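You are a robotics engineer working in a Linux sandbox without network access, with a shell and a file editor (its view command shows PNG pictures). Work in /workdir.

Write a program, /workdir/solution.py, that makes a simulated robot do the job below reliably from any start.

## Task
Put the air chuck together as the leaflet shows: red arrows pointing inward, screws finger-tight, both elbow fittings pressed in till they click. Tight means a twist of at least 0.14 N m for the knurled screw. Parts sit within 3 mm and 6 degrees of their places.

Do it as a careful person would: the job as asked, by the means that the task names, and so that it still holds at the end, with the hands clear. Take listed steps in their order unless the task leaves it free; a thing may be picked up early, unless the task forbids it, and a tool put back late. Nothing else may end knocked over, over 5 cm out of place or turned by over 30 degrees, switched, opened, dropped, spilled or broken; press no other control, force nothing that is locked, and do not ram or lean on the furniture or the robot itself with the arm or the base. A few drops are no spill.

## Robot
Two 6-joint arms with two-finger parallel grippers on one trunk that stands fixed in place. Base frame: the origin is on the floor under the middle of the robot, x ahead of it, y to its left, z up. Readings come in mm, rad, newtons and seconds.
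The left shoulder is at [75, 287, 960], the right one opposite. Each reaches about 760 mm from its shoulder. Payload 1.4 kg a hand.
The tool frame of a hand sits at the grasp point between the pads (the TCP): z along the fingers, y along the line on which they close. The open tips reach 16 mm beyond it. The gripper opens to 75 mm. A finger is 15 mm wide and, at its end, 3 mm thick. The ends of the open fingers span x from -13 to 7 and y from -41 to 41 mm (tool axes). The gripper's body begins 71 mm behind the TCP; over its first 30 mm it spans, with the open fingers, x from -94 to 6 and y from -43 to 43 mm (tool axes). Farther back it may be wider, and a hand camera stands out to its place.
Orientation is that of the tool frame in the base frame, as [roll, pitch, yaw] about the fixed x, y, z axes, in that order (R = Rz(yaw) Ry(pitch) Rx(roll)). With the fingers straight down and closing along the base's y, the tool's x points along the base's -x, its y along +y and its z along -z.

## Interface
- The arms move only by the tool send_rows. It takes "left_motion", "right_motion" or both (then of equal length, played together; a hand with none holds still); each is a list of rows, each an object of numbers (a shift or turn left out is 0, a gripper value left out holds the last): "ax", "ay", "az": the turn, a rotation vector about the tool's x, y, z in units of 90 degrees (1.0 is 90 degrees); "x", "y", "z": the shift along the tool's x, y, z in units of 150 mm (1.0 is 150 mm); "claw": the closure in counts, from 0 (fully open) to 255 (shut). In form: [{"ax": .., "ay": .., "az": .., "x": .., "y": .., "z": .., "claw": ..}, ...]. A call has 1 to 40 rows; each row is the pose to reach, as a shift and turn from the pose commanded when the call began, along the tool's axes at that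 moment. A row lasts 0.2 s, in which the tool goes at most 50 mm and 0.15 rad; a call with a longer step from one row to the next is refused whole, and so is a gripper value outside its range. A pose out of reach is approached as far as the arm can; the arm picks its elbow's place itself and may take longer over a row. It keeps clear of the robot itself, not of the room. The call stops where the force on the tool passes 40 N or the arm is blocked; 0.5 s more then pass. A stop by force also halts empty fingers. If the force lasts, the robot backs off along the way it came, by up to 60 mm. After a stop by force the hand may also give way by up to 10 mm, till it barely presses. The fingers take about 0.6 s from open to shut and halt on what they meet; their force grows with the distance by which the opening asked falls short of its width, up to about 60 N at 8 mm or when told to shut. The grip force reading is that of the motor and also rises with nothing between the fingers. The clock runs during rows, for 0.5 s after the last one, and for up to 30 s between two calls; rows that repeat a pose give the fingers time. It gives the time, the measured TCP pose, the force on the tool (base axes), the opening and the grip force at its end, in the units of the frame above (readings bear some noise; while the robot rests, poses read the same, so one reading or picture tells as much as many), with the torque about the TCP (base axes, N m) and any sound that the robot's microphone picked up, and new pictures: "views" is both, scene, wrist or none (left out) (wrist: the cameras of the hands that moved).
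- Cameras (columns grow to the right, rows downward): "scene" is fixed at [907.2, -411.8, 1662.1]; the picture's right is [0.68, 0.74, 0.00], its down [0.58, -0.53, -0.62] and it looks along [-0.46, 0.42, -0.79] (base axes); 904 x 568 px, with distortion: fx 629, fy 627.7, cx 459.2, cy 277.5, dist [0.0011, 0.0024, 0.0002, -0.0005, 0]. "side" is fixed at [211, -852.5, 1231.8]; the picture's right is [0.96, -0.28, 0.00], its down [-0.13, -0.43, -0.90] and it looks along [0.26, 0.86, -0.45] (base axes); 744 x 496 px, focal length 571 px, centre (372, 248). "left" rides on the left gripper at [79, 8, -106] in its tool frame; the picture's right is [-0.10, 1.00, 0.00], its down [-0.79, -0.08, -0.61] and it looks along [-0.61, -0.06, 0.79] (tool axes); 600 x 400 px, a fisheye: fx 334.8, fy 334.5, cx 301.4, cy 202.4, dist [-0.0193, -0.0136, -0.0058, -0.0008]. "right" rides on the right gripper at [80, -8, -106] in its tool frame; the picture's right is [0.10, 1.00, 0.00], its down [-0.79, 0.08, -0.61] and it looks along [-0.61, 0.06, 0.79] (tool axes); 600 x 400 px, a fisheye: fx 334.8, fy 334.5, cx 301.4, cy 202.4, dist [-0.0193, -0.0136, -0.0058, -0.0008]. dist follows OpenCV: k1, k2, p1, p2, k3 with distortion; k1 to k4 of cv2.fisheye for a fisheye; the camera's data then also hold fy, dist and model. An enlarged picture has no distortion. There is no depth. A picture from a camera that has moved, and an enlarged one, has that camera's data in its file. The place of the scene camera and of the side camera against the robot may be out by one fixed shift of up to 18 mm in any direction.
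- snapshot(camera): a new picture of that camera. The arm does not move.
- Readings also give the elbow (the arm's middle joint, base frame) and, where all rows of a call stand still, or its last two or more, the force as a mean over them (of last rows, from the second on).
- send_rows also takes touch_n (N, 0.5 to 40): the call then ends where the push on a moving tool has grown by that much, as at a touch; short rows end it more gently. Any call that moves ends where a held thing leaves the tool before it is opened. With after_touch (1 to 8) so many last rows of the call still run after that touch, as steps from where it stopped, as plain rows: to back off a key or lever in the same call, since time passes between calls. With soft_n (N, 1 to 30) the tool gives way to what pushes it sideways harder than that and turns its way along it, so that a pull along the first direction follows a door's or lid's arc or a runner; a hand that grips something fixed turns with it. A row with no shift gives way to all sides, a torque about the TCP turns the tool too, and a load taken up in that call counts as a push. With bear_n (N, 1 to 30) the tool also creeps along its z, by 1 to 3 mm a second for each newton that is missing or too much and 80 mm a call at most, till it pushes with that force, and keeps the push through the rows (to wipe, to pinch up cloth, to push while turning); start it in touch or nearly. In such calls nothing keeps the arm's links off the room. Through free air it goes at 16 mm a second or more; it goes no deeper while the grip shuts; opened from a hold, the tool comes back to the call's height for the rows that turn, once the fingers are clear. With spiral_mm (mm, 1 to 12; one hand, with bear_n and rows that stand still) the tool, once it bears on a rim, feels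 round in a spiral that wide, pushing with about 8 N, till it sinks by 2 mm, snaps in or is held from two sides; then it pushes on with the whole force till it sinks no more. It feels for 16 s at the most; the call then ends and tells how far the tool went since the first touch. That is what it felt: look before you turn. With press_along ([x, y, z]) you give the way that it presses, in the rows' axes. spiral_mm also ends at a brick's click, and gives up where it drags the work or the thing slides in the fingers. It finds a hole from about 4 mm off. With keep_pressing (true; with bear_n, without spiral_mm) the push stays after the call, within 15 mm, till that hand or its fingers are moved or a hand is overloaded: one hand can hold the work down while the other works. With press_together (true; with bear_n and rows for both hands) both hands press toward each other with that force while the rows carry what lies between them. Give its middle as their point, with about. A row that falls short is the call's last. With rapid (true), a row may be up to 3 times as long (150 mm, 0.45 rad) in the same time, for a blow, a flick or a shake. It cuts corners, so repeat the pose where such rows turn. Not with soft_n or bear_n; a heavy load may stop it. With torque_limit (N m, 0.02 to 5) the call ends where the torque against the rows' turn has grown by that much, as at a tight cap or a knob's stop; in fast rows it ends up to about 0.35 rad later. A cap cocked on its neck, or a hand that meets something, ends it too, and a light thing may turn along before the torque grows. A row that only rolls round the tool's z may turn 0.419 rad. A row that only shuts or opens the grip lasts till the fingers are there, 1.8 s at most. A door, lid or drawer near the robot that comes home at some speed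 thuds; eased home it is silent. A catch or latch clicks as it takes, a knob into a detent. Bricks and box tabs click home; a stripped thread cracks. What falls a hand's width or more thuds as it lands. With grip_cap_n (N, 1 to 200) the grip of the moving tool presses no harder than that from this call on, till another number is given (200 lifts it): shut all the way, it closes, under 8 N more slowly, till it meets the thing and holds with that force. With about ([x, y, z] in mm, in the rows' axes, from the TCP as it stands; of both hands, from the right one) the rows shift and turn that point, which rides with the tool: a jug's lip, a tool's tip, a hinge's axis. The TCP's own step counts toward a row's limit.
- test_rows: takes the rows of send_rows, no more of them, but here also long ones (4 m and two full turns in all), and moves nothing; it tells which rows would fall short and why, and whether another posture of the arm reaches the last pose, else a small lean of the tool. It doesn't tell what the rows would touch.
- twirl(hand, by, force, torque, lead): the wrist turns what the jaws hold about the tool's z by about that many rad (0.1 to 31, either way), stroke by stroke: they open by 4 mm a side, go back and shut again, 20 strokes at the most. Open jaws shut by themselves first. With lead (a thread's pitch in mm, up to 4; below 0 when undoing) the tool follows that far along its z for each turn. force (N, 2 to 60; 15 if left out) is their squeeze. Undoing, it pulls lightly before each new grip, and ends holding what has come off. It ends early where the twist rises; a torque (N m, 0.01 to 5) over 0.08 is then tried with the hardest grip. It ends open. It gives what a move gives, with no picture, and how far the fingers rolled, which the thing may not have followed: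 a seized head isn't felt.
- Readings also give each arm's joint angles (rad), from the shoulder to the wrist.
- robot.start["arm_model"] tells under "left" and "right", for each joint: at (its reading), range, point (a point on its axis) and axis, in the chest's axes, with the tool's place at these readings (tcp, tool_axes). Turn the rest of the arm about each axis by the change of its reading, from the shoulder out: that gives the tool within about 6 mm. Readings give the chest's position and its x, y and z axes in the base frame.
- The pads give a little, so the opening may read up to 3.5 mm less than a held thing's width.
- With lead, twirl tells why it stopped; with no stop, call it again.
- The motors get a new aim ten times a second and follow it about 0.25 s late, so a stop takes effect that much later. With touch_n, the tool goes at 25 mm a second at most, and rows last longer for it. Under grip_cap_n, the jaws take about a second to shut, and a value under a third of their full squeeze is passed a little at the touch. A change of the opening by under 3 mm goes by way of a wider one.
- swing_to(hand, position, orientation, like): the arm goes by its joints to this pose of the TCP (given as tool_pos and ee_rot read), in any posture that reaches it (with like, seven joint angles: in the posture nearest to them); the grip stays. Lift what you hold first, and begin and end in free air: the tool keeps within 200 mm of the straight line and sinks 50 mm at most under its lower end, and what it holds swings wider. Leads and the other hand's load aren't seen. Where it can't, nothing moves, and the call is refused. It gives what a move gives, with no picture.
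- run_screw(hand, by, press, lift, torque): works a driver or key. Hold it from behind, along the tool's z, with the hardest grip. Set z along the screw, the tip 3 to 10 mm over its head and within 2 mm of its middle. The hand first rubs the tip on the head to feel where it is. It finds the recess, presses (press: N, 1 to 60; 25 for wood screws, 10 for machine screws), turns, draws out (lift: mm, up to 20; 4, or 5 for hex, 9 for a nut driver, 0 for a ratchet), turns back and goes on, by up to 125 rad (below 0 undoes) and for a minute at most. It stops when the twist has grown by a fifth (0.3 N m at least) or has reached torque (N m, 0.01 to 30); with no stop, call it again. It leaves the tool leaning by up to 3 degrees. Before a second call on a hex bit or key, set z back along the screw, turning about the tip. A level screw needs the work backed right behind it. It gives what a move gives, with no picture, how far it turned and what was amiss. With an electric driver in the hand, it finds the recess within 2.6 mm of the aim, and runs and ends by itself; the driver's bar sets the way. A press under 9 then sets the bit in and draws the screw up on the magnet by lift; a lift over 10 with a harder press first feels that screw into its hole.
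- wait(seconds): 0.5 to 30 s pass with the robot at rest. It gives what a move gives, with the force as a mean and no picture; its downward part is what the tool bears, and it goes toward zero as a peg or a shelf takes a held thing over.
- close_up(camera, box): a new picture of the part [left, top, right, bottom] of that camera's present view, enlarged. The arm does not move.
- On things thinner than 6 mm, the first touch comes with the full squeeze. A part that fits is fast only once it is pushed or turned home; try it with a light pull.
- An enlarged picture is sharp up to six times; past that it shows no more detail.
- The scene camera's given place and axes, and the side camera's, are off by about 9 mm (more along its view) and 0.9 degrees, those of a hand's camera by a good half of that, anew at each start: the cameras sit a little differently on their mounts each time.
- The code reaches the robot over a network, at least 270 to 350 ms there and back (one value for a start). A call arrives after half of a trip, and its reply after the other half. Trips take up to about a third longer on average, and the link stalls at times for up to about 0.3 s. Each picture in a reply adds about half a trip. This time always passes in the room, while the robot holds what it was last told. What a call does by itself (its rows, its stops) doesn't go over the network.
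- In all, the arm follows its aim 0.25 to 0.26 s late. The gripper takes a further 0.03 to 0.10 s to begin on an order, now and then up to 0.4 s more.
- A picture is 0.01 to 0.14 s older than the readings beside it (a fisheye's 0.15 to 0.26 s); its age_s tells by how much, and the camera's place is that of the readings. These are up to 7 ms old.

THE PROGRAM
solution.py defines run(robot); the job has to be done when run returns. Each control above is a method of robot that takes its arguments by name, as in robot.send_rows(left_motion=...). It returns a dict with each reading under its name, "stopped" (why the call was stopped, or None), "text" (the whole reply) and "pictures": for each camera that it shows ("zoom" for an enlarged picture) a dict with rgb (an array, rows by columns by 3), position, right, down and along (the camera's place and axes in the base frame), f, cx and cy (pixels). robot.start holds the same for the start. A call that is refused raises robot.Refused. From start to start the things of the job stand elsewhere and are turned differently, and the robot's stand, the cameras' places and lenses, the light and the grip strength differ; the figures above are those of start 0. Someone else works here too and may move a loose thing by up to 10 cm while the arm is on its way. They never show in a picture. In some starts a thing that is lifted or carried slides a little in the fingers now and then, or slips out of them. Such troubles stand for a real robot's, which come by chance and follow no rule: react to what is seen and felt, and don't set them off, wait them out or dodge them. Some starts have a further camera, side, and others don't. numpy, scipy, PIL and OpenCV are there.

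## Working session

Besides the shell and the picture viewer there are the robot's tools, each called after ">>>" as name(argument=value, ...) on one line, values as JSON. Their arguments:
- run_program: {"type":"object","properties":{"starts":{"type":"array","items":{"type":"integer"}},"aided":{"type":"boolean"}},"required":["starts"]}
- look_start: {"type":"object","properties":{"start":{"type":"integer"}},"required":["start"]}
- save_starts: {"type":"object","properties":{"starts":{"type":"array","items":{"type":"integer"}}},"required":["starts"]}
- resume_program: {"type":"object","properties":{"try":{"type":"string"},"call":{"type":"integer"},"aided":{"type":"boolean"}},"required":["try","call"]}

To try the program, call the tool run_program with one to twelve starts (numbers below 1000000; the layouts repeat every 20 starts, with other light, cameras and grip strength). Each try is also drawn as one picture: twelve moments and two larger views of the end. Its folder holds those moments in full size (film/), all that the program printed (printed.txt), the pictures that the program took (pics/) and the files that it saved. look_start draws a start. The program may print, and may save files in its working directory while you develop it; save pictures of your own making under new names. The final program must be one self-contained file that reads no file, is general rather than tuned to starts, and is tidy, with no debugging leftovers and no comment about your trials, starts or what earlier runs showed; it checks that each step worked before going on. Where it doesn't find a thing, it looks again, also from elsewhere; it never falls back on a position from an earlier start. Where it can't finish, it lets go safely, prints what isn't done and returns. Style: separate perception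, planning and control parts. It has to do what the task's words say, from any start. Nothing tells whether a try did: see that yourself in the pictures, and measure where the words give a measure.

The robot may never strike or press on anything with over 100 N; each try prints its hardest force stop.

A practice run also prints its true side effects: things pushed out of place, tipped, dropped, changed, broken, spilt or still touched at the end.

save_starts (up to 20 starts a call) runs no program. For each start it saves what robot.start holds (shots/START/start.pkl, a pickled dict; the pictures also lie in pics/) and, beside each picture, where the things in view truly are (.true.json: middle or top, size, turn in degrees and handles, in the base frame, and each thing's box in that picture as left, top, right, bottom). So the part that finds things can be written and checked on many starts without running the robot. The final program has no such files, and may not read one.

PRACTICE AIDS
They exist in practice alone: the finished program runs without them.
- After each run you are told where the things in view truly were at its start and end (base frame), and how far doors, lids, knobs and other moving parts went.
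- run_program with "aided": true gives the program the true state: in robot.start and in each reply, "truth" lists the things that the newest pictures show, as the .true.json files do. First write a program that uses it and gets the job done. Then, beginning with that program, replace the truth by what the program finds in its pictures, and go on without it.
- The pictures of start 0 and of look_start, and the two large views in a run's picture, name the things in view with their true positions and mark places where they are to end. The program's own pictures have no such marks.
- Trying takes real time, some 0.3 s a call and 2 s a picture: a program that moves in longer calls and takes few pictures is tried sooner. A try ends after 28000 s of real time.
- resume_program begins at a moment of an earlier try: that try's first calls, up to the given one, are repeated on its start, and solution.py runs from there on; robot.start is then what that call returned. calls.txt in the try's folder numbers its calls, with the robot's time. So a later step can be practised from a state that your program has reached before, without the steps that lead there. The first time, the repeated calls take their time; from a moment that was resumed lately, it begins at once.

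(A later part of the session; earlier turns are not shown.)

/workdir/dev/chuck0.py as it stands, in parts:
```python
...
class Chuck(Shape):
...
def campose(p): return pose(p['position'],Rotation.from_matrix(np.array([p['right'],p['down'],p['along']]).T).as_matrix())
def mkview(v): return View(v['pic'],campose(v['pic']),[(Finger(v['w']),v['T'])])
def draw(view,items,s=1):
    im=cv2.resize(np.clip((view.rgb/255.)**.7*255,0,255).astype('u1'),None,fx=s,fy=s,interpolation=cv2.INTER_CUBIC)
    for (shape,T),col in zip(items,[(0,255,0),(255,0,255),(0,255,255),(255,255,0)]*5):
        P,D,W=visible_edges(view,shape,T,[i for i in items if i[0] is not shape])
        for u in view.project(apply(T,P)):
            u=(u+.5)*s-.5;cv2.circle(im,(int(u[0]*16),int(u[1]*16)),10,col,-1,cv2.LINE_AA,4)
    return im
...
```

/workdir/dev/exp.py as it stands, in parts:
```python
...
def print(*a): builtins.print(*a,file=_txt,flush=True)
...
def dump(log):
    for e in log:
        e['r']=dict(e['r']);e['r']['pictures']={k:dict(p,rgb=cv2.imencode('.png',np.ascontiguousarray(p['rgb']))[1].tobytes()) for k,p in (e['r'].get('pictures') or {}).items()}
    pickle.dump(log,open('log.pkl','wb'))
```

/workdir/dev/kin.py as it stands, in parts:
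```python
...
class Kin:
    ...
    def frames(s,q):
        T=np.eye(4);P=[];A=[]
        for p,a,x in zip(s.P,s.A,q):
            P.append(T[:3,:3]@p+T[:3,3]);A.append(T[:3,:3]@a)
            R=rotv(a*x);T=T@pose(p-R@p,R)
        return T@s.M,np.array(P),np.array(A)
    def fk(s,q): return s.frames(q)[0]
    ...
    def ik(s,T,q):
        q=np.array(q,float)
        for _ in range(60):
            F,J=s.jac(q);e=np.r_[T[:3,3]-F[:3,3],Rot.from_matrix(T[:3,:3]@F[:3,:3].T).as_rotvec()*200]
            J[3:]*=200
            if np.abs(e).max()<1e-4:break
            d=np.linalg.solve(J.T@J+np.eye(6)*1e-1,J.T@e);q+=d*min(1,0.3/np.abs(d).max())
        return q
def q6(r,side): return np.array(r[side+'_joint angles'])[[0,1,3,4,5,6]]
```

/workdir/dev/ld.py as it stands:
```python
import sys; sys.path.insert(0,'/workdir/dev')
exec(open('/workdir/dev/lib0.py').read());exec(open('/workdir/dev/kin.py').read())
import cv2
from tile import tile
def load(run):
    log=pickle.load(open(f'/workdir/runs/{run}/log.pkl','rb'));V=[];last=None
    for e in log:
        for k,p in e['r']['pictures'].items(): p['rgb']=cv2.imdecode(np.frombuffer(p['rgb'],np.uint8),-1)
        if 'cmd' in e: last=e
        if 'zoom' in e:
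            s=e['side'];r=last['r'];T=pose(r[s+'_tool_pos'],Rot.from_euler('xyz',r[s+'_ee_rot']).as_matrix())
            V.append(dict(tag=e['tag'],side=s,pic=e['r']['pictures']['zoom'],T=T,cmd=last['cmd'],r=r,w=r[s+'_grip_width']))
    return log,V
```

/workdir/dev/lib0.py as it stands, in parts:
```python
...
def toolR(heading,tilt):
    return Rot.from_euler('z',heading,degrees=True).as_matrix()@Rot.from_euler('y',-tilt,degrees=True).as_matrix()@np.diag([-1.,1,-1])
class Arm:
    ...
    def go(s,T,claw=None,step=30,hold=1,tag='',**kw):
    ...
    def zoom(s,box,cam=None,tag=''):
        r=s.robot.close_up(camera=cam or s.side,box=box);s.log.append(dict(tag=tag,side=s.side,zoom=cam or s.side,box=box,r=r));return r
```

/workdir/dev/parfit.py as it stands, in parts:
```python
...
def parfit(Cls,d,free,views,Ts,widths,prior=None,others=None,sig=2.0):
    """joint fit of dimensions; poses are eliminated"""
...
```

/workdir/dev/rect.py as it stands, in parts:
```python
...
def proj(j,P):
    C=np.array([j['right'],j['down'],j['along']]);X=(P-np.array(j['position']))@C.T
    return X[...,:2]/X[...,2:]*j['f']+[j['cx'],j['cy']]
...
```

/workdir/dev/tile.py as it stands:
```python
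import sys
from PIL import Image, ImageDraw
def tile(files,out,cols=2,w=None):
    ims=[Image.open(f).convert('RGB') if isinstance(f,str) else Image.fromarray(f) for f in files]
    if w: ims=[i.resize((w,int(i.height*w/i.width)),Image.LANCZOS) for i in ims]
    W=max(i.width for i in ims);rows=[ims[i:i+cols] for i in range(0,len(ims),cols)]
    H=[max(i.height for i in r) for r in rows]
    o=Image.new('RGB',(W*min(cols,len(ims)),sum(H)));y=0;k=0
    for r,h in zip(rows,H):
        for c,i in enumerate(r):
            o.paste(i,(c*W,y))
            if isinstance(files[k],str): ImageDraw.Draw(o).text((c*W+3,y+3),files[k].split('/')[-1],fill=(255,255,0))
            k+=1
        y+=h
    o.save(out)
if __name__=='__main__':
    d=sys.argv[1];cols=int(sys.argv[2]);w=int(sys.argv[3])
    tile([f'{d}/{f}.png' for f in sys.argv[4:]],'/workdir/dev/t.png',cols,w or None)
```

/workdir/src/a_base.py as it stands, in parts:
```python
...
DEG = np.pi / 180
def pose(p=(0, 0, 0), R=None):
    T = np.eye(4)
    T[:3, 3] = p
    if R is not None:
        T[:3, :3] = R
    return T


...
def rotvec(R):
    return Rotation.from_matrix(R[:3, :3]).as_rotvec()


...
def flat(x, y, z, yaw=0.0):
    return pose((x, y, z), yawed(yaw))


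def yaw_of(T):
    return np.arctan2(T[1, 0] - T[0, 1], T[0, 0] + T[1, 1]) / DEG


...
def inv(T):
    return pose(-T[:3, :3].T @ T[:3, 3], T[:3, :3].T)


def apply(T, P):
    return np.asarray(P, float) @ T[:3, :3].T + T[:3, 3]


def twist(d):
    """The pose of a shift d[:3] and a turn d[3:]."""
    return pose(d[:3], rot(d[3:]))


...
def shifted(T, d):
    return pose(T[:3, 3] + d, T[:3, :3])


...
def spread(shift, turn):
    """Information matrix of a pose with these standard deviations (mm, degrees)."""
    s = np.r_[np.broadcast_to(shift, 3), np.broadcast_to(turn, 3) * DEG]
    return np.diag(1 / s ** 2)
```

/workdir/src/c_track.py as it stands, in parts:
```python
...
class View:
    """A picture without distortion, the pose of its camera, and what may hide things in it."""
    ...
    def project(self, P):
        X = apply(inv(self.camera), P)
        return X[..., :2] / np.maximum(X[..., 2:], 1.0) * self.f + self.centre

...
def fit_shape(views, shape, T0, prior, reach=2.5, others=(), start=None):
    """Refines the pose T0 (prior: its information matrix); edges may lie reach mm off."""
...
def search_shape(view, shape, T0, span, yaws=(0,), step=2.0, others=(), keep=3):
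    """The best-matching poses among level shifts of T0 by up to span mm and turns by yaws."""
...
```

View /workdir/dev/t.png

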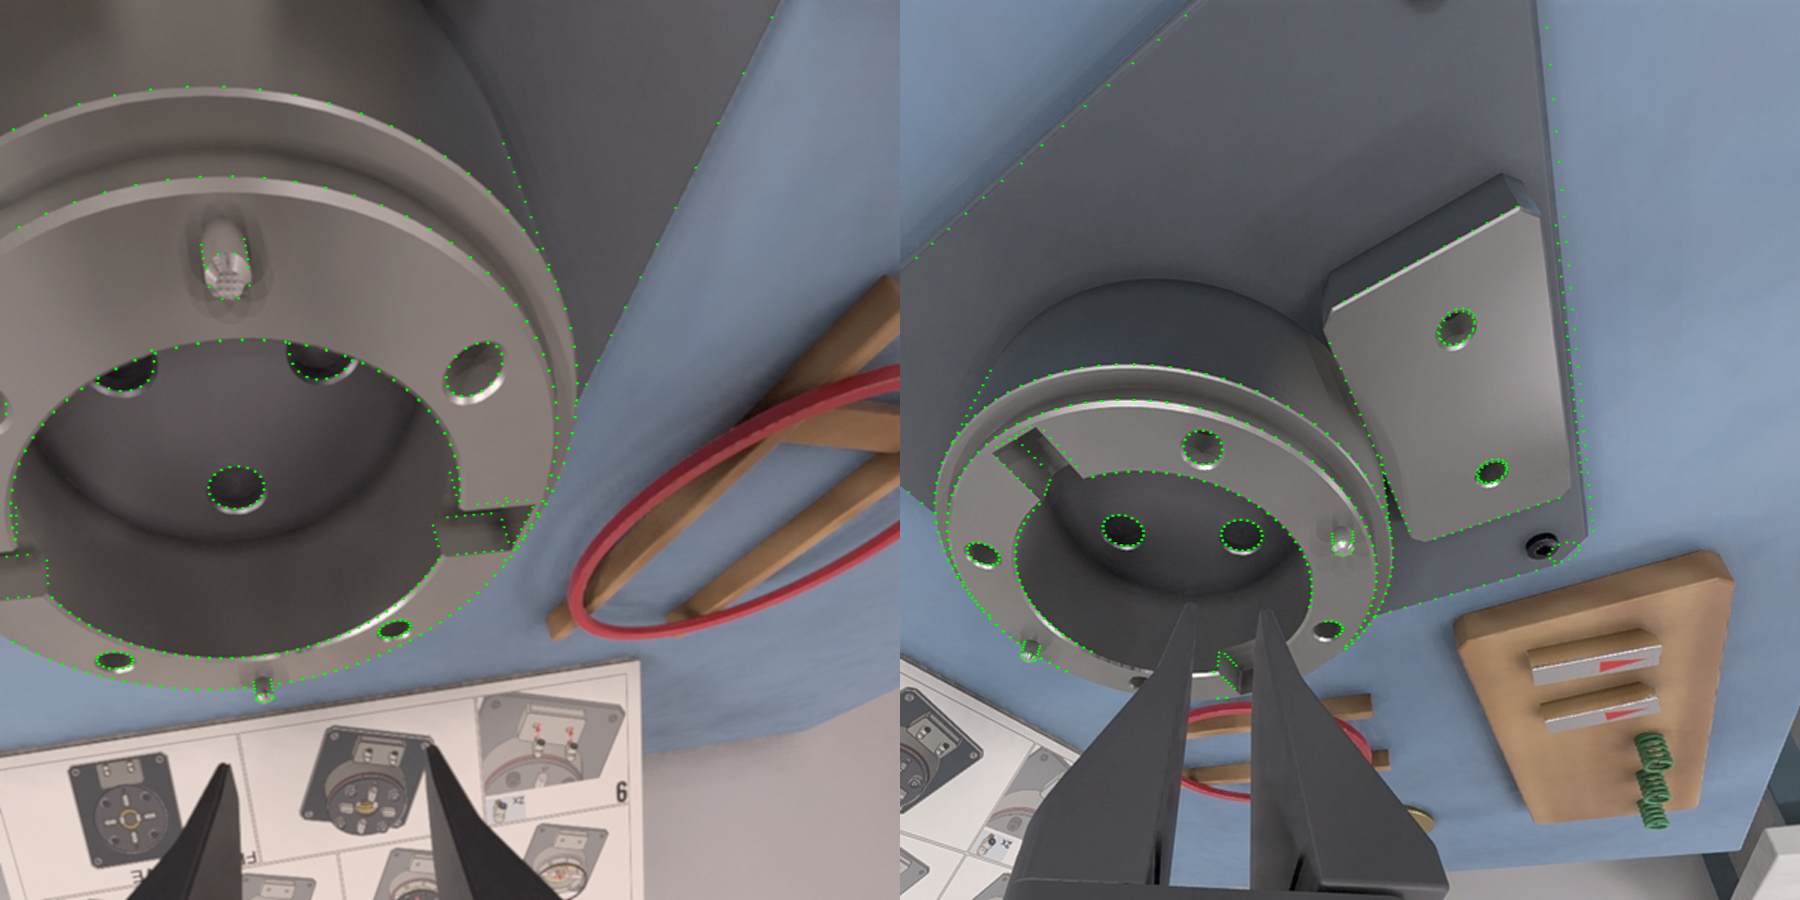

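```bash
cd /workdir; cat > dev/t4.py <<'EOF'
from parfit import *
V,Ts=pickle.load(open('dev/chuckviews.pkl','rb'))
class C2(Chuck):
    def __init__(s,d):
        d=dict(d);d.update(rbc=d['rb']+d['cb'],rt=d['rto']-d['ct'],rs=d['rso']-d['cs'],rhc=d['rh']+d['ch'],prc=d['prr']+d['pc'],orc=d['orr']+d['oc'],dt=d['dr']-d['dc'])
        Chuck.__init__(s,d)
d={'rb':50.,'cb':.8,'rto':70.5,'ct':.8,'zs':-6.,'rso':76.,'cs':.8,'zf':-44.6,'h':42.43,'rh':5.,'ch':.8,'dx':64.,'dr':3.,'dz':8.,'dc':1.5,'nw':8.4,'ne':68.4,'nz':-12.,'pr':28.,'prr':8.3,'pc':.8,'px0':-135.,'px1':98.,'py':103.,'pz':-50.,'mx0':-130.,'mx1':-76.,'my':45.,'mz':-29.5,'ox':-106.,'oy':25.,'orr':4.2,'oc':.8,'bx0':-120.,'bx1':83.,'by':88.,'bz':-46.,'br':6.5}
V=V[::2];Ts=Ts[::2];W=[mkview(v) for v in V];S=C2(d)
for i,w in enumerate(W):
    e=w.camera[:3,3];T=pose(e+(Ts[i][:3,3]-e)*.9838,Ts[i][:3,:3])
    Ts[i]=max([fit_shape(w,S,shifted(T,[0,0,z]),spread(5,2),r) for z,r in((0,1.5),(.5,.6),(1,.6))],key=lambda f:f.share).T
d=parfit(C2,d,[k for k in d if k not in('h','cb','ct','cs','ch','pc','oc','dc')],W,Ts,[.3,.2,.15,.12])
d=parfit(C2,d,[k for k in d if k not in('h',)],W,Ts,[.1,.1,.1])
print(d);pickle.dump(d,open('dev/chuckd.pkl','wb'))
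tile([draw(W[i],[(C2(d),Ts[i])],1.5) for i in (1,9)],'dev/t.png')
EOF
time python3 dev/t4.py
```

```text
0.3 share 0.795 max step 1.0 pz
0.2 share 0.821 max step 0.4 pz
0.15 share 0.826 max step 0.46 bx1
0.12 share 0.837 max step 0.39 bx1
0.1 share 0.84 max step 0.3 dc
0.1 share 0.86 max step 0.44 bx1
0.1 share 0.861 max step 0.59 bx1
{'rb': 49.886, 'cb': 1.039, 'rto': 70.53, 'ct': 1.058, 'zs': -6.202, 'rso': 76.013, 'cs': 0.589, 'zf': -44.369, 'h': 42.43, 'rh': 5.018, 'ch': 0.815, 'dx': 63.981, 'dr': 2.932, 'dz': 7.974, 'dc': 1.19, 'nw': 8.216, 'ne': 67.892, 'nz': -12.207, 'pr': 27.989, 'prr': 8.252, 'pc': 0.974, 'px0': -134.572, 'px1': 98.262, 'py': 103.613, 'pz': -51.736, 'mx0': -130.06, 'mx1': -76.463, 'my': 45.061, 'mz': -30.104, 'ox': -105.907, 'oy': 25.008, 'orr': 4.266, 'oc': 0.728, 'bx0': -119.015, 'bx1': 86.125, 'by': 88.161, 'bz': -48.078, 'br': 6.261}
real	1m24.401s
user	1m46.355s
sys	0m1.148s
```

View /workdir/dev/t.png

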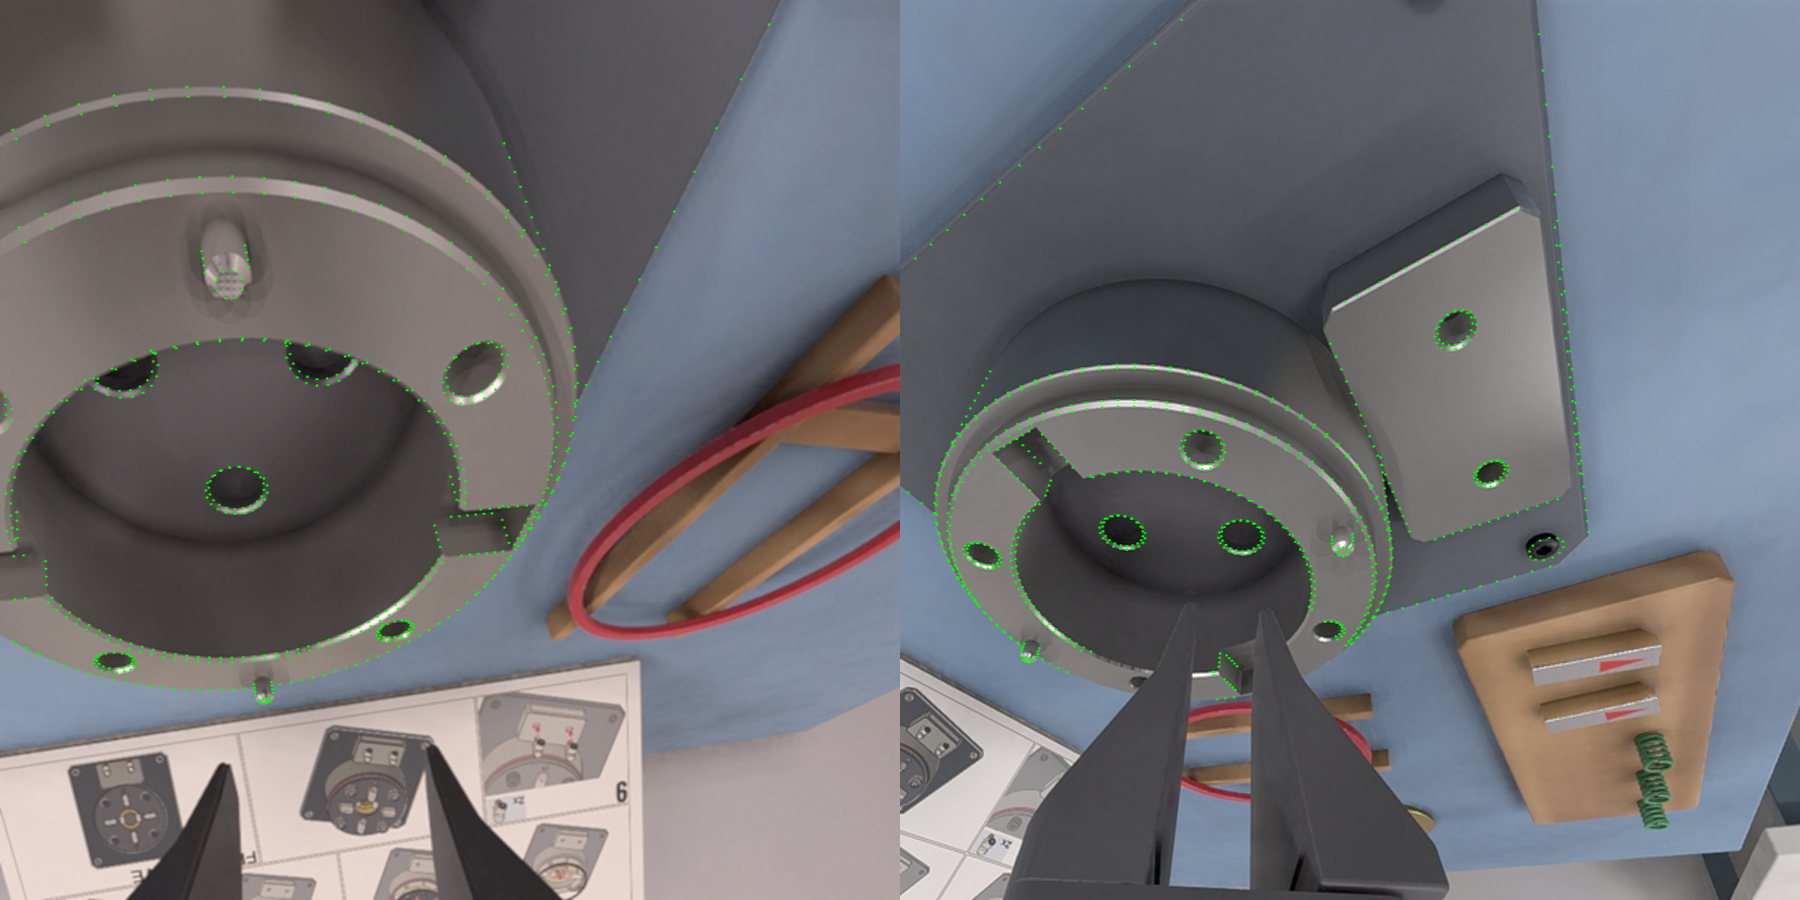

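```bash
cd /workdir
cat > dev/t5.py <<'EOF'
from parfit import *
class C2(Chuck):
    def __init__(s,d):
        d=dict(d);d.update(rbc=d['rb']+d['cb'],rt=d['rto']-d['ct'],rs=d['rso']-d['cs'],rhc=d['rh']+d['ch'],prc=d['prr']+d['pc'],orc=d['orr']+d['oc'],dt=d['dr']-d['dc'])
        Chuck.__init__(s,d)
V,Ts=pickle.load(open('dev/chuckviews.pkl','rb'));S=C2(pickle.load(open('dev/chuckd.pkl','rb')));out=[]
for v,T in zip(V,Ts):
    w=mkview(v);e=w.camera[:3,3];T=pose(e+(T[:3,3]-e)*.9838,T[:3,:3])
    f=max([fit_shape(w,S,shifted(T,[0,0,z]),spread(5,2),r) for z,r in((0,1.5),(.5,.6),(1,.6))],key=lambda f:f.share)
    out.append(dict(run=v['run'],side=v['side'],T=v['T'],cmd=v['cmd'],cam=w.camera,fit=f.T,info=f.info,share=f.share,q=q6(v['r'],v['side']),F=v['r'][v['side']+'_force'],M=v['r'][v['side']+'_torque']))
pickle.dump(out,open('dev/obs.pkl','wb'))
EOF
python3 dev/t5.py
cat > dev/t6.py <<'EOF'
from chuck0 import *
from scipy.optimize import least_squares
O=pickle.load(open('dev/obs.pkl','rb'))
def grav(K,q):
    T,P,A=K.frames(q);pts=[(1,(P[1]+P[2])/2,1.2),(2,(P[2]+P[3])/2,1.0),(3,P[3]*.5+P[4]*.5,.5),(4,P[4],.4),(5,apply(T,[-44,0,-90]),.7)]
    return np.array([sum(A[j]@np.cross(p-P[j],[0,0,-9.81e-3*m]) for k,p,m in pts if k>=j) for j in range(6)])
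for o in O:
    K=Kin(o['side']);o['q']=K.ik(o['T'],o['q']);o['e']=K.ik(o['cmd'],o['q'])-o['q'];o['g']=grav(K,o['q']);o['mount']=inv(o['T'])@o['cam']
print(np.array([o['g'] for o in O[:15]]).T)
for run in sorted({o['run'] for o in O}):
  for model in ('off','grav','grav+e','grav+e+gain'):
    obs=[o for o in O if o['run']==run]
    def res(x,raw=False):
        C=flat(*x[:4]);R=[]
        for o in obs:
            y=x[4:].reshape(2,30)[int(o['side']=='right')]
            dq=y[:6]*1e-3
            if 'grav' in model:dq=dq+y[12:18]*1e-3*o['g']
            if '+e' in model:dq=dq+y[18:24]*1e-3*np.tanh(o['e']/.005)
            if 'gain' in model:dq=dq+y[24:30]*1e-3*(o['q']-[0,1,1,.7,1.57,0])
            T=Kin(o['side']).fk(o['q']+dq);M=o['mount']@twist(y[6:12]*[1,1,1,1e-3,1e-3,1e-3])
            Tm=C@inv(o['fit'])@o['cam']@inv(M)
            R.append(np.r_[Tm[:3,3]-T[:3,3],rotvec(Tm@inv(T))/DEG])
        R=np.array(R)
        if raw:return R
        return np.r_[(R/[.5,.5,.5,.2,.2,.2]).ravel(),x[4:]/np.tile([40]*6+[3]*3+[8]*3+[10]*6+[5]*6+[10]*6,2),(x[2]-800)/3]
    x=np.r_[570,6,800,0,np.zeros(60)];s=least_squares(res,x,max_nfev=6);R=res(s.x,True)
    print(run,model,'chuck',s.x[:4],'rms',R.std(0),'max',np.abs(R).max(0))
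    if model in('grav+e',): print(np.round(s.x[4:].reshape(2,30)[:,:24],1))
EOF
time python3 dev/t6.py
```

```text
[[ 0.    0.    0.    0.    0.    0.    0.    0.    0.    0.    0.    0.    0.    0.    0.  ]
 [10.71 12.94 13.47 12.69 12.2  12.21 11.   11.94 11.6  11.28 10.1  13.03 11.4  12.48 12.55]
 [ 5.53  5.62  5.83  5.94  5.88  5.9   5.64  5.93  5.84  5.85  5.77  5.96  5.49  5.98  6.04]
 [ 0.33  0.42  0.69  0.79  0.74  0.7   0.49  0.77  0.77  0.69  0.74  0.79  0.46  0.79  0.85]
 [-0.   -0.1  -0.21  0.18  0.14  0.16 -0.11 -0.12 -0.16  0.02 -0.15  0.13  0.05  0.04 -0.04]
 [ 0.   -0.   -0.   -0.    0.    0.    0.    0.   -0.    0.    0.   -0.    0.    0.   -0.  ]]
005_start0 off chuck [559.24   3.86 803.53   0.36] rms [0.66 1.05 0.86 0.17 0.09 0.17] max [1.42 2.23 1.77 0.35 0.28 0.36]
005_start0 grav chuck [559.51   3.48 801.55   0.32] rms [0.66 1.04 0.84 0.15 0.07 0.17] max [1.52 2.35 1.77 0.34 0.18 0.36]
005_start0 grav+e chuck [558.96   2.67 800.66   0.04] rms [0.48 0.62 0.67 0.13 0.07 0.11] max [1.07 2.03 1.62 0.28 0.22 0.23]
[[  2.9  24.6 -24.   54.   21.3 -92.5   0.8  -7.6   0.1   6.4   6.4   8.   -0.   -0.2  -0.2   6.8   5.6  -0.   -3.8  -0.9  -0.5  -1.5  -2.2  -0.3]
 [ 14.3  -4.8  15.4  -0.4  23.  -19.5   0.3  -1.6  -5.   -4.8   4.9   2.7   0.    0.5  -1.   10.    5.2  -0.   -2.9  -1.2  -0.1   0.4   0.5  -1.9]]
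005_start0 grav+e+gain chuck [559.37   2.35 800.07   0.04] rms [0.41 0.52 0.65 0.13 0.08 0.11] max [0.89 2.03 1.46 0.26 0.26 0.29]
005_start20 off chuck [558.25   5.15 804.09   0.51] rms [0.77 1.13 0.9  0.18 0.09 0.17] max [1.79 2.7  1.88 0.37 0.27 0.39]
005_start20 grav chuck [558.46   4.62 802.14   0.45] rms [0.77 1.12 0.88 0.16 0.08 0.17] max [1.89 2.53 1.74 0.35 0.2  0.39]
005_start20 grav+e chuck [558.44   3.74 801.21   0.15] rms [0.53 0.68 0.64 0.13 0.1  0.11] max [1.61 2.39 1.27 0.28 0.3  0.26]
[[ -0.6  26.6 -33.1  59.3  20.3 -98.    1.   -2.5   4.    5.2   2.3   6.5  -0.    0.   -0.2   7.5   6.1  -0.   -4.6  -1.5  -0.7  -1.7  -2.7  -0.5]
 [ 17.6  -4.4  17.8   2.8  24.5 -19.    0.8  -1.8   0.2   4.   -0.6  -2.2  -0.    0.6  -2.    9.1   1.5   0.   -3.9  -1.2   0.    0.3  -0.9  -2.3]]
005_start20 grav+e+gain chuck [558.6    4.07 800.39   0.18] rms [0.52 0.65 0.62 0.13 0.09 0.11] max [1.45 2.44 1.21 0.28 0.28 0.31]
005_start40 off chuck [560.59   0.81 802.71   0.06] rms [0.96 1.25 1.54 0.25 0.2  0.18] max [2.5  3.57 6.43 0.56 0.56 0.38]
005_start40 grav chuck [559.47   1.75 803.91   0.11] rms [0.98 1.2  1.5  0.23 0.17 0.18] max [2.64 3.47 5.62 0.53 0.44 0.38]
005_start40 grav+e chuck [559.42   1.43 803.76  -0.13] rms [0.73 0.82 1.39 0.21 0.19 0.1 ] max [2.59 3.19 5.33 0.53 0.47 0.27]
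[[   3.4    2.5   -6.6   66.1   11.5 -103.2    2.7    1.3    6.1   -1.2    9.5    9.     0.     2.2   -7.6   20.4    9.3    0.    -4.1   -1.2    1.3   -0.7   -2.     0.1]
 [  11.7   -7.8   17.4    5.1   23.3  -15.8   -1.9   -2.4    4.     5.3   -0.1    1.1    0.     0.6   -1.3    3.8    3.3   -0.    -2.9   -1.    -0.     0.     0.4   -1.5]]
005_start40 grav+e+gain chuck [558.66   3.45 802.     0.04] rms [0.78 0.77 1.2  0.18 0.16 0.11] max [2.32 3.33 4.25 0.41 0.47 0.33]
real	1m27.419s
user	1m32.916s
sys	0m0.208s
```

```bash
cd /workdir
cat > dev/t7.py <<'EOF'
from chuck0 import *
import json
class C2(Chuck):
    def __init__(s,d):
        d=dict(d);d.update(rbc=d['rb']+d['cb'],rt=d['rto']-d['ct'],rs=d['rso']-d['cs'],rhc=d['rh']+d['ch'],prc=d['prr']+d['pc'],orc=d['orr']+d['oc'],dt=d['dr']-d['dc'])
        Chuck.__init__(s,d)
S=C2(pickle.load(open('dev/chuckd.pkl','rb')));out=[]
for i in range(20):
    s=pickle.load(open(f'shots/{i}/start.pkl','rb'));p=s['pictures']['scene'];w=View(p,campose(p))
    th=json.load(open(f'shots/{i}/pics/000_scene.true.json'))['things']
    off=np.median([np.array(t['box']).reshape(2,2).mean(0)-w.project(np.array(t['centre'])) for t in th],0);w.centre+=off
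    c=search_shape(w,S,flat(560,0,800),70,range(-18,19,4),4);f=max([fit_shape(w,S,T,spread([10,10,.3],[.1,.1,4]),8) for T in c],key=lambda f:f.share)
    print(i,f.T[:3,3].round(0),round(yaw_of(f.T),1),round(f.share,2),off);out.append([*f.T[:3,3],yaw_of(f.T)])
np.save('dev/chuckpos.npy',out)
EOF
python3 dev/t7.py
cat dev/lib0.py dev/kin.py dev/exp.py > solution.py; cat >> solution.py <<'EOF'
def run(robot):
    log=[dict(tag='start',r=robot.start)];L=Arm(robot,'left',log);R=Arm(robot,'right',log)
    L.go(pose([300,350,1000],toolR(0,0)))
    sp=robot.start['pictures']['side']
    def side(P,m,tag):
        X=np.array([sp['right'],sp['down'],sp['along']])@(P-sp['position']);u=X[:2]/X[2]*sp['f']+[sp['cx'],sp['cy']]
        R.zoom([int(u[0]-m*1.5),int(u[1]-m),int(u[0]+m*1.5),int(u[1]+m)],cam='side',tag=tag)
    R.go(pose([330,-300,1000],toolR(0,0)))
    R.go(pose([330,-450,1180],toolR(-16,0)),hold=3);side(R.T[:3,3]+[0,0,50],130,'fs');side(R.T[:3,3],50,'fs')
    R.go(pose([330,-450,1180],toolR(-106,0)),hold=3,claw=170);side(R.T[:3,3]+[0,0,50],130,'ff');side(R.T[:3,3],50,'ff')
    R.go(pose([330,-300,1000],toolR(0,0)),claw=255)
    R.go(pose([480,-130,850],toolR(20,30)))
    K=Kin('right');out=[]
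    for z in list(range(790,750,-4))+list(range(750,660,-10))+list(range(680,800,20)):
        r=R.go(pose([480,-130,z],toolR(20,30)),hold=2,tag='press');q=K.ik(R.T,q6(r,'right'));print('   e',(K.ik(R.cmd,q)-q)*1e3,r['right_torque'])
        if r['stopped']:break
        if z in(790,750,720,670):side(R.T[:3,3],42,'press')
    dump(log)
EOF
```

```text
0 [562.   2. 800.] 0.5 0.84 [  6.41 -14.3 ]
1 [568.  -1. 800.] -0.7 0.88 [ 7.35 -4.07]
2 [564.  -1. 800.] -0.3 0.88 [ 1.41 -7.8 ]
3 [563.   1. 800.] 1.1 0.84 [ 11.82 -17.63]
4 [563.   0. 800.] -0.8 0.86 [-12.1    6.25]
5 [562.  -1. 800.] 0.7 0.81 [20.14 -3.97]
6 [563.   5. 800.] 0.6 0.86 [-0.89  3.5 ]
7 [568.  -3. 800.] 0.7 0.78 [4.65 7.35]
8 [566.   1. 800.] 0.2 0.84 [2.54 3.54]
9 [563.   3. 800.] 0.2 0.88 [-8.58 -9.57]
10 [566.   0. 800.] 0.8 0.86 [-5.22 -7.98]
11 [567.   5. 800.] -0.3 0.7 [-17.53   4.34]
12 [562.   3. 800.] 0.7 0.84 [2.64 4.65]
13 [563.   2. 800.] 0.7 0.81 [16.45 -1.08]
14 [567.   2. 800.] -0.5 0.83 [-21.67   0.52]
15 [564.  -2. 800.] 0.3 0.9 [ 7.9  -0.67]Traceback (most recent call last):
  File "/workdir/dev/t7.py", line 11, in <module>
    off=np.median([np.array(t['box']).reshape(2,2).mean(0)-w.project(np.array(t['centre'])) for t in th],0);w.centre+=off
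                            ~^^^^^^^
KeyError: 'box'
```

>>> run_program(starts=[0])

```text
start 0: the program ran to its end; ended at 24 s after 14 calls; force stops 2, the hardest at 46 N; side effects: none; picture: runs/006_start0/film.png
truly, at the start (base frame, mm): green spring middle [411.0, 381.0, 768.0], turned -90.0 degrees; green spring middle [411.0, 326.0, 768.0], turned -90.0 degrees; green spring middle [412.0, 271.0, 768.0], turned -90.0 degrees; bronze piston middle [619.0, 408.0, 748.0], turned -96.0 degrees; wedge slide middle [436.0, 212.0, 764.0], turned 4.0 degrees; wedge slide middle [437.0, 160.0, 764.0], turned -4.0 degrees; red seal ring middle [642.0, 214.0, 757.0], turned -100.0 degrees; chuck cover middle [595.0, -257.0, 759.0], turned -101.0 degrees; locating block middle [392.0, -203.0, 769.0], turned 3.0 degrees; locating block middle [392.0, -247.0, 769.0], turned -3.0 degrees; locating block middle [392.0, -291.0, 769.0], turned 3.0 degrees; locating block middle [392.0, -335.0, 770.0], turned -3.0 degrees; knurled screw middle [448.0, -218.0, 761.0], turned -90.0 degrees; knurled screw middle [448.0, -288.0, 761.0], turned -90.0 degrees; knurled screw middle [448.0, -358.0, 761.0], turned -90.0 degrees; knurled screw middle [447.0, -428.0, 761.0], turned -90.0 degrees
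truly, at the end (base frame, mm): green spring middle [411.0, 381.0, 768.0], turned -90.0 degrees; green spring middle [411.0, 326.0, 768.0], turned -90.0 degrees; green spring middle [412.0, 271.0, 768.0], turned -90.0 degrees; bronze piston middle [619.0, 408.0, 748.0], turned -96.0 degrees; wedge slide middle [436.0, 212.0, 764.0], turned 4.0 degrees; wedge slide middle [437.0, 160.0, 764.0], turned -4.0 degrees; red seal ring middle [642.0, 214.0, 757.0], turned -100.0 degrees; chuck cover middle [595.0, -257.0, 759.0], turned -101.0 degrees; locating block middle [392.0, -203.0, 769.0], turned 3.0 degrees; locating block middle [392.0, -247.0, 769.0], turned -3.0 degrees; locating block middle [392.0, -291.0, 769.0], turned 3.0 degrees; locating block middle [392.0, -335.0, 770.0], turned -3.0 degrees; knurled screw middle [448.0, -218.0, 761.0], turned -90.0 degrees; knurled screw middle [448.0, -288.0, 761.0], turned -90.0 degrees; knurled screw middle [448.0, -358.0, 761.0], turned -90.0 degrees; knurled screw middle [447.0, -428.0, 761.0], turned -90.0 degrees
```

```bash
cd /workdir; d=$(ls -d runs/*start0 | tail -1); grep -A1 press $d/log.txt | paste - - | sed 's/press right//; s/w 0.. None//' | tr -s ' ' | cut -c1-200; cat > dev/t3.py <<'EOF'
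from ld import *
log,V=load('006_start0')
tile([v['pic']['rgb'] for v in V[:6]],'dev/t.png',2)
EOF
python3 dev/t3.py
```

```text
 t 20.7 cmd [ 480. -130. 790.] err [-119.2 75.3 -38.5] [-9.31 9.5 9.27] F [-5.9, -2.9, 35.6] 	 e [-333.44 -39.26 -66.76 -131.6 -113.53 -136.51] [-0.17, 0.24, -0.02]
 t 22.6 cmd [ 480. -130. 786.] err [-119.3 75.4 -34.9] [-9.31 9.5 9.27] F [-7.4, -2.7, 37.0] 	 e [-333.81 -30.88 -63.49 -143.29 -113.64 -136.87] [-0.18, 0.26, -0.04]
 t 23.8 cmd [ 480. -130. 782.] err [-122.1 71.9 -23.6] [-10.36 10.25 9.22] F [-0.3, 0.2, 2.8] w 0.0 stopped in row 2 (right hand): the force on the tool passed its limit at 42 N (the readings are from
```

View /workdir/dev/t.png

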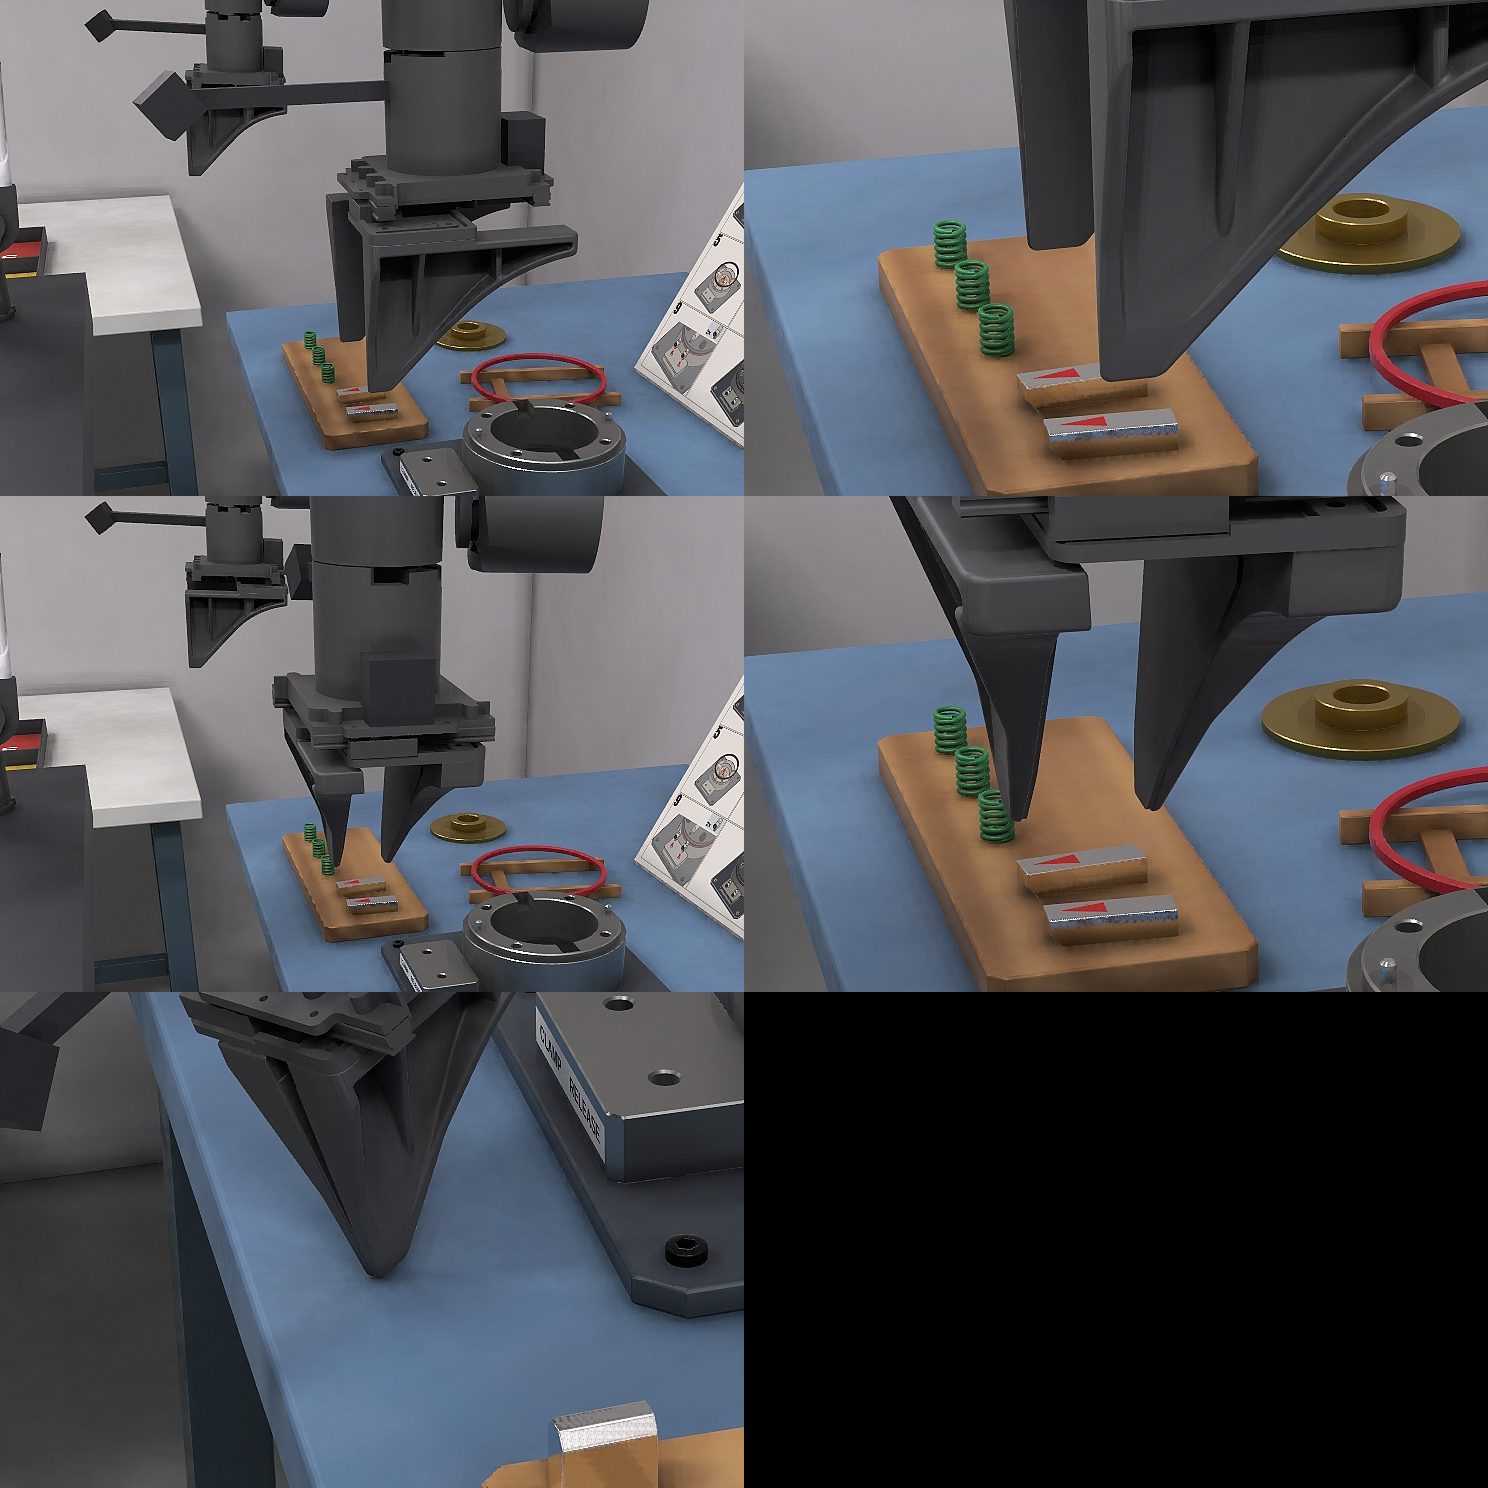

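```bash
cd /workdir; cut -c1-420 runs/006_start0/log.txt; cat > dev/t3.py <<'EOF'
from rect import *
exec(open('src/a_base.py').read())
log,V=load('006_start0')
for e in log[1:]:
    for l in e['r']['text'].split('\n'):
        if 'reach' in l or 'stopped' in l: print(l)
def toolrect(v,plane,s=6):
    u=(np.arange(130*s)+.5)/s;A,B=np.meshgrid(20-u,u-105)
    if plane=='xz':P=np.dstack([A,A*0-v['w']/2-1.5,B])
    else: P=np.dstack([A*0-3,A+45,B])
    uv=proj(v['pic'],apply(v['T'],P)).astype('f4');o=cv2.remap(v['pic']['rgb'],uv[...,0],uv[...,1],cv2.INTER_CUBIC);o=((o/255.)**.6*255).astype('u1')
    for a in range(0,130,10):
        for b in range(5,130,10): cv2.drawMarker(o,(a*s,b*s),(255,0,0) if b==105 or a==20 else (0,255,0),cv2.MARKER_CROSS,5)
    return o
tile([toolrect(V[0],'xz'),toolrect(V[1],'xz')],'dev/t.png',2)
EOF
python3 dev/t3.py
```

```text
 left t 2.7 cmd [ 300.  350. 1000.] err [-5.5 -0.7  1.1] [0.26 0.92 0.09] F [0.1, -1.3, -0.3] w 75.0 None
 right t 4.9 cmd [ 330. -300. 1000.] err [-2.6  0.5  3.8] [-0.49 -0.11 -0.32] F [-2.4, 1.0, -0.8] w 75.0 None
 right t 6.1 cmd [ 330. -450. 1180.] err [  -0.2  125.3 -150. ] [-0.49 -0.62 13.33] F [-3.2, 1.4, -2.8] w 75.0 None
 right t 11.2 cmd [ 330. -450. 1180.] err [   0.1  126.2 -152.7] [-0.01  0.68 13.72] F [3.3, -0.9, 2.3] w 24.7 None
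 right t 16.4 cmd [ 330. -300. 1000.] err [ -31.4  121.9 -147.3] [ 0.43 -0.47 12.81] F [0.4, -0.2, 1.6] w 0.0 None
 right t 19.1 cmd [ 480. -130.  850.] err [-123.3   69.6  -89.4] [-12.12  12.26   9.17] F [-0.9, -1.1, 2.6] w 0.0 stopped in row 10 (right hand): the force on the tool passed its limit at 46 N (the readings are from after the stop); the commanded pose is now the measured one
press right t 20.7 cmd [ 480. -130.  790.] err [-119.2   75.3  -38.5] [-9.31  9.5   9.27] F [-5.9, -2.9, 35.6] w 0.0 None
   e [-333.44  -39.26  -66.76 -131.6  -113.53 -136.51] [-0.17, 0.24, -0.02]
press right t 22.6 cmd [ 480. -130.  786.] err [-119.3   75.4  -34.9] [-9.31  9.5   9.27] F [-7.4, -2.7, 37.0] w 0.0 None
   e [-333.81  -30.88  -63.49 -143.29 -113.64 -136.87] [-0.18, 0.26, -0.04]
press right t 23.8 cmd [ 480. -130.  782.] err [-122.1   71.9  -23.6] [-10.36  10.25   9.22] F [-0.3, 0.2, 2.8] w 0.0 stopped in row 2 (right hand): the force on the tool passed its limit at 42 N (the readings are from after the stop); the commanded pose is now the measured one
   e [-334.86   -3.37  -51.74 -204.01 -120.56 -136.19] [-0.1, 0.04, -0.02]
right hand out of reach, approached as far as the arm can: row 2 (row 2: joint 4 at its end (1 is at the shoulder); short by 21.0 mm and 0.017 rad)
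stopped in row 10 (right hand): the force on the tool passed its limit at 46 N (the readings are from after the stop); the commanded pose is now the measured one
stopped in row 2 (right hand): the force on the tool passed its limit at 42 N (the readings are from after the stop); the commanded pose is now the measured one
```

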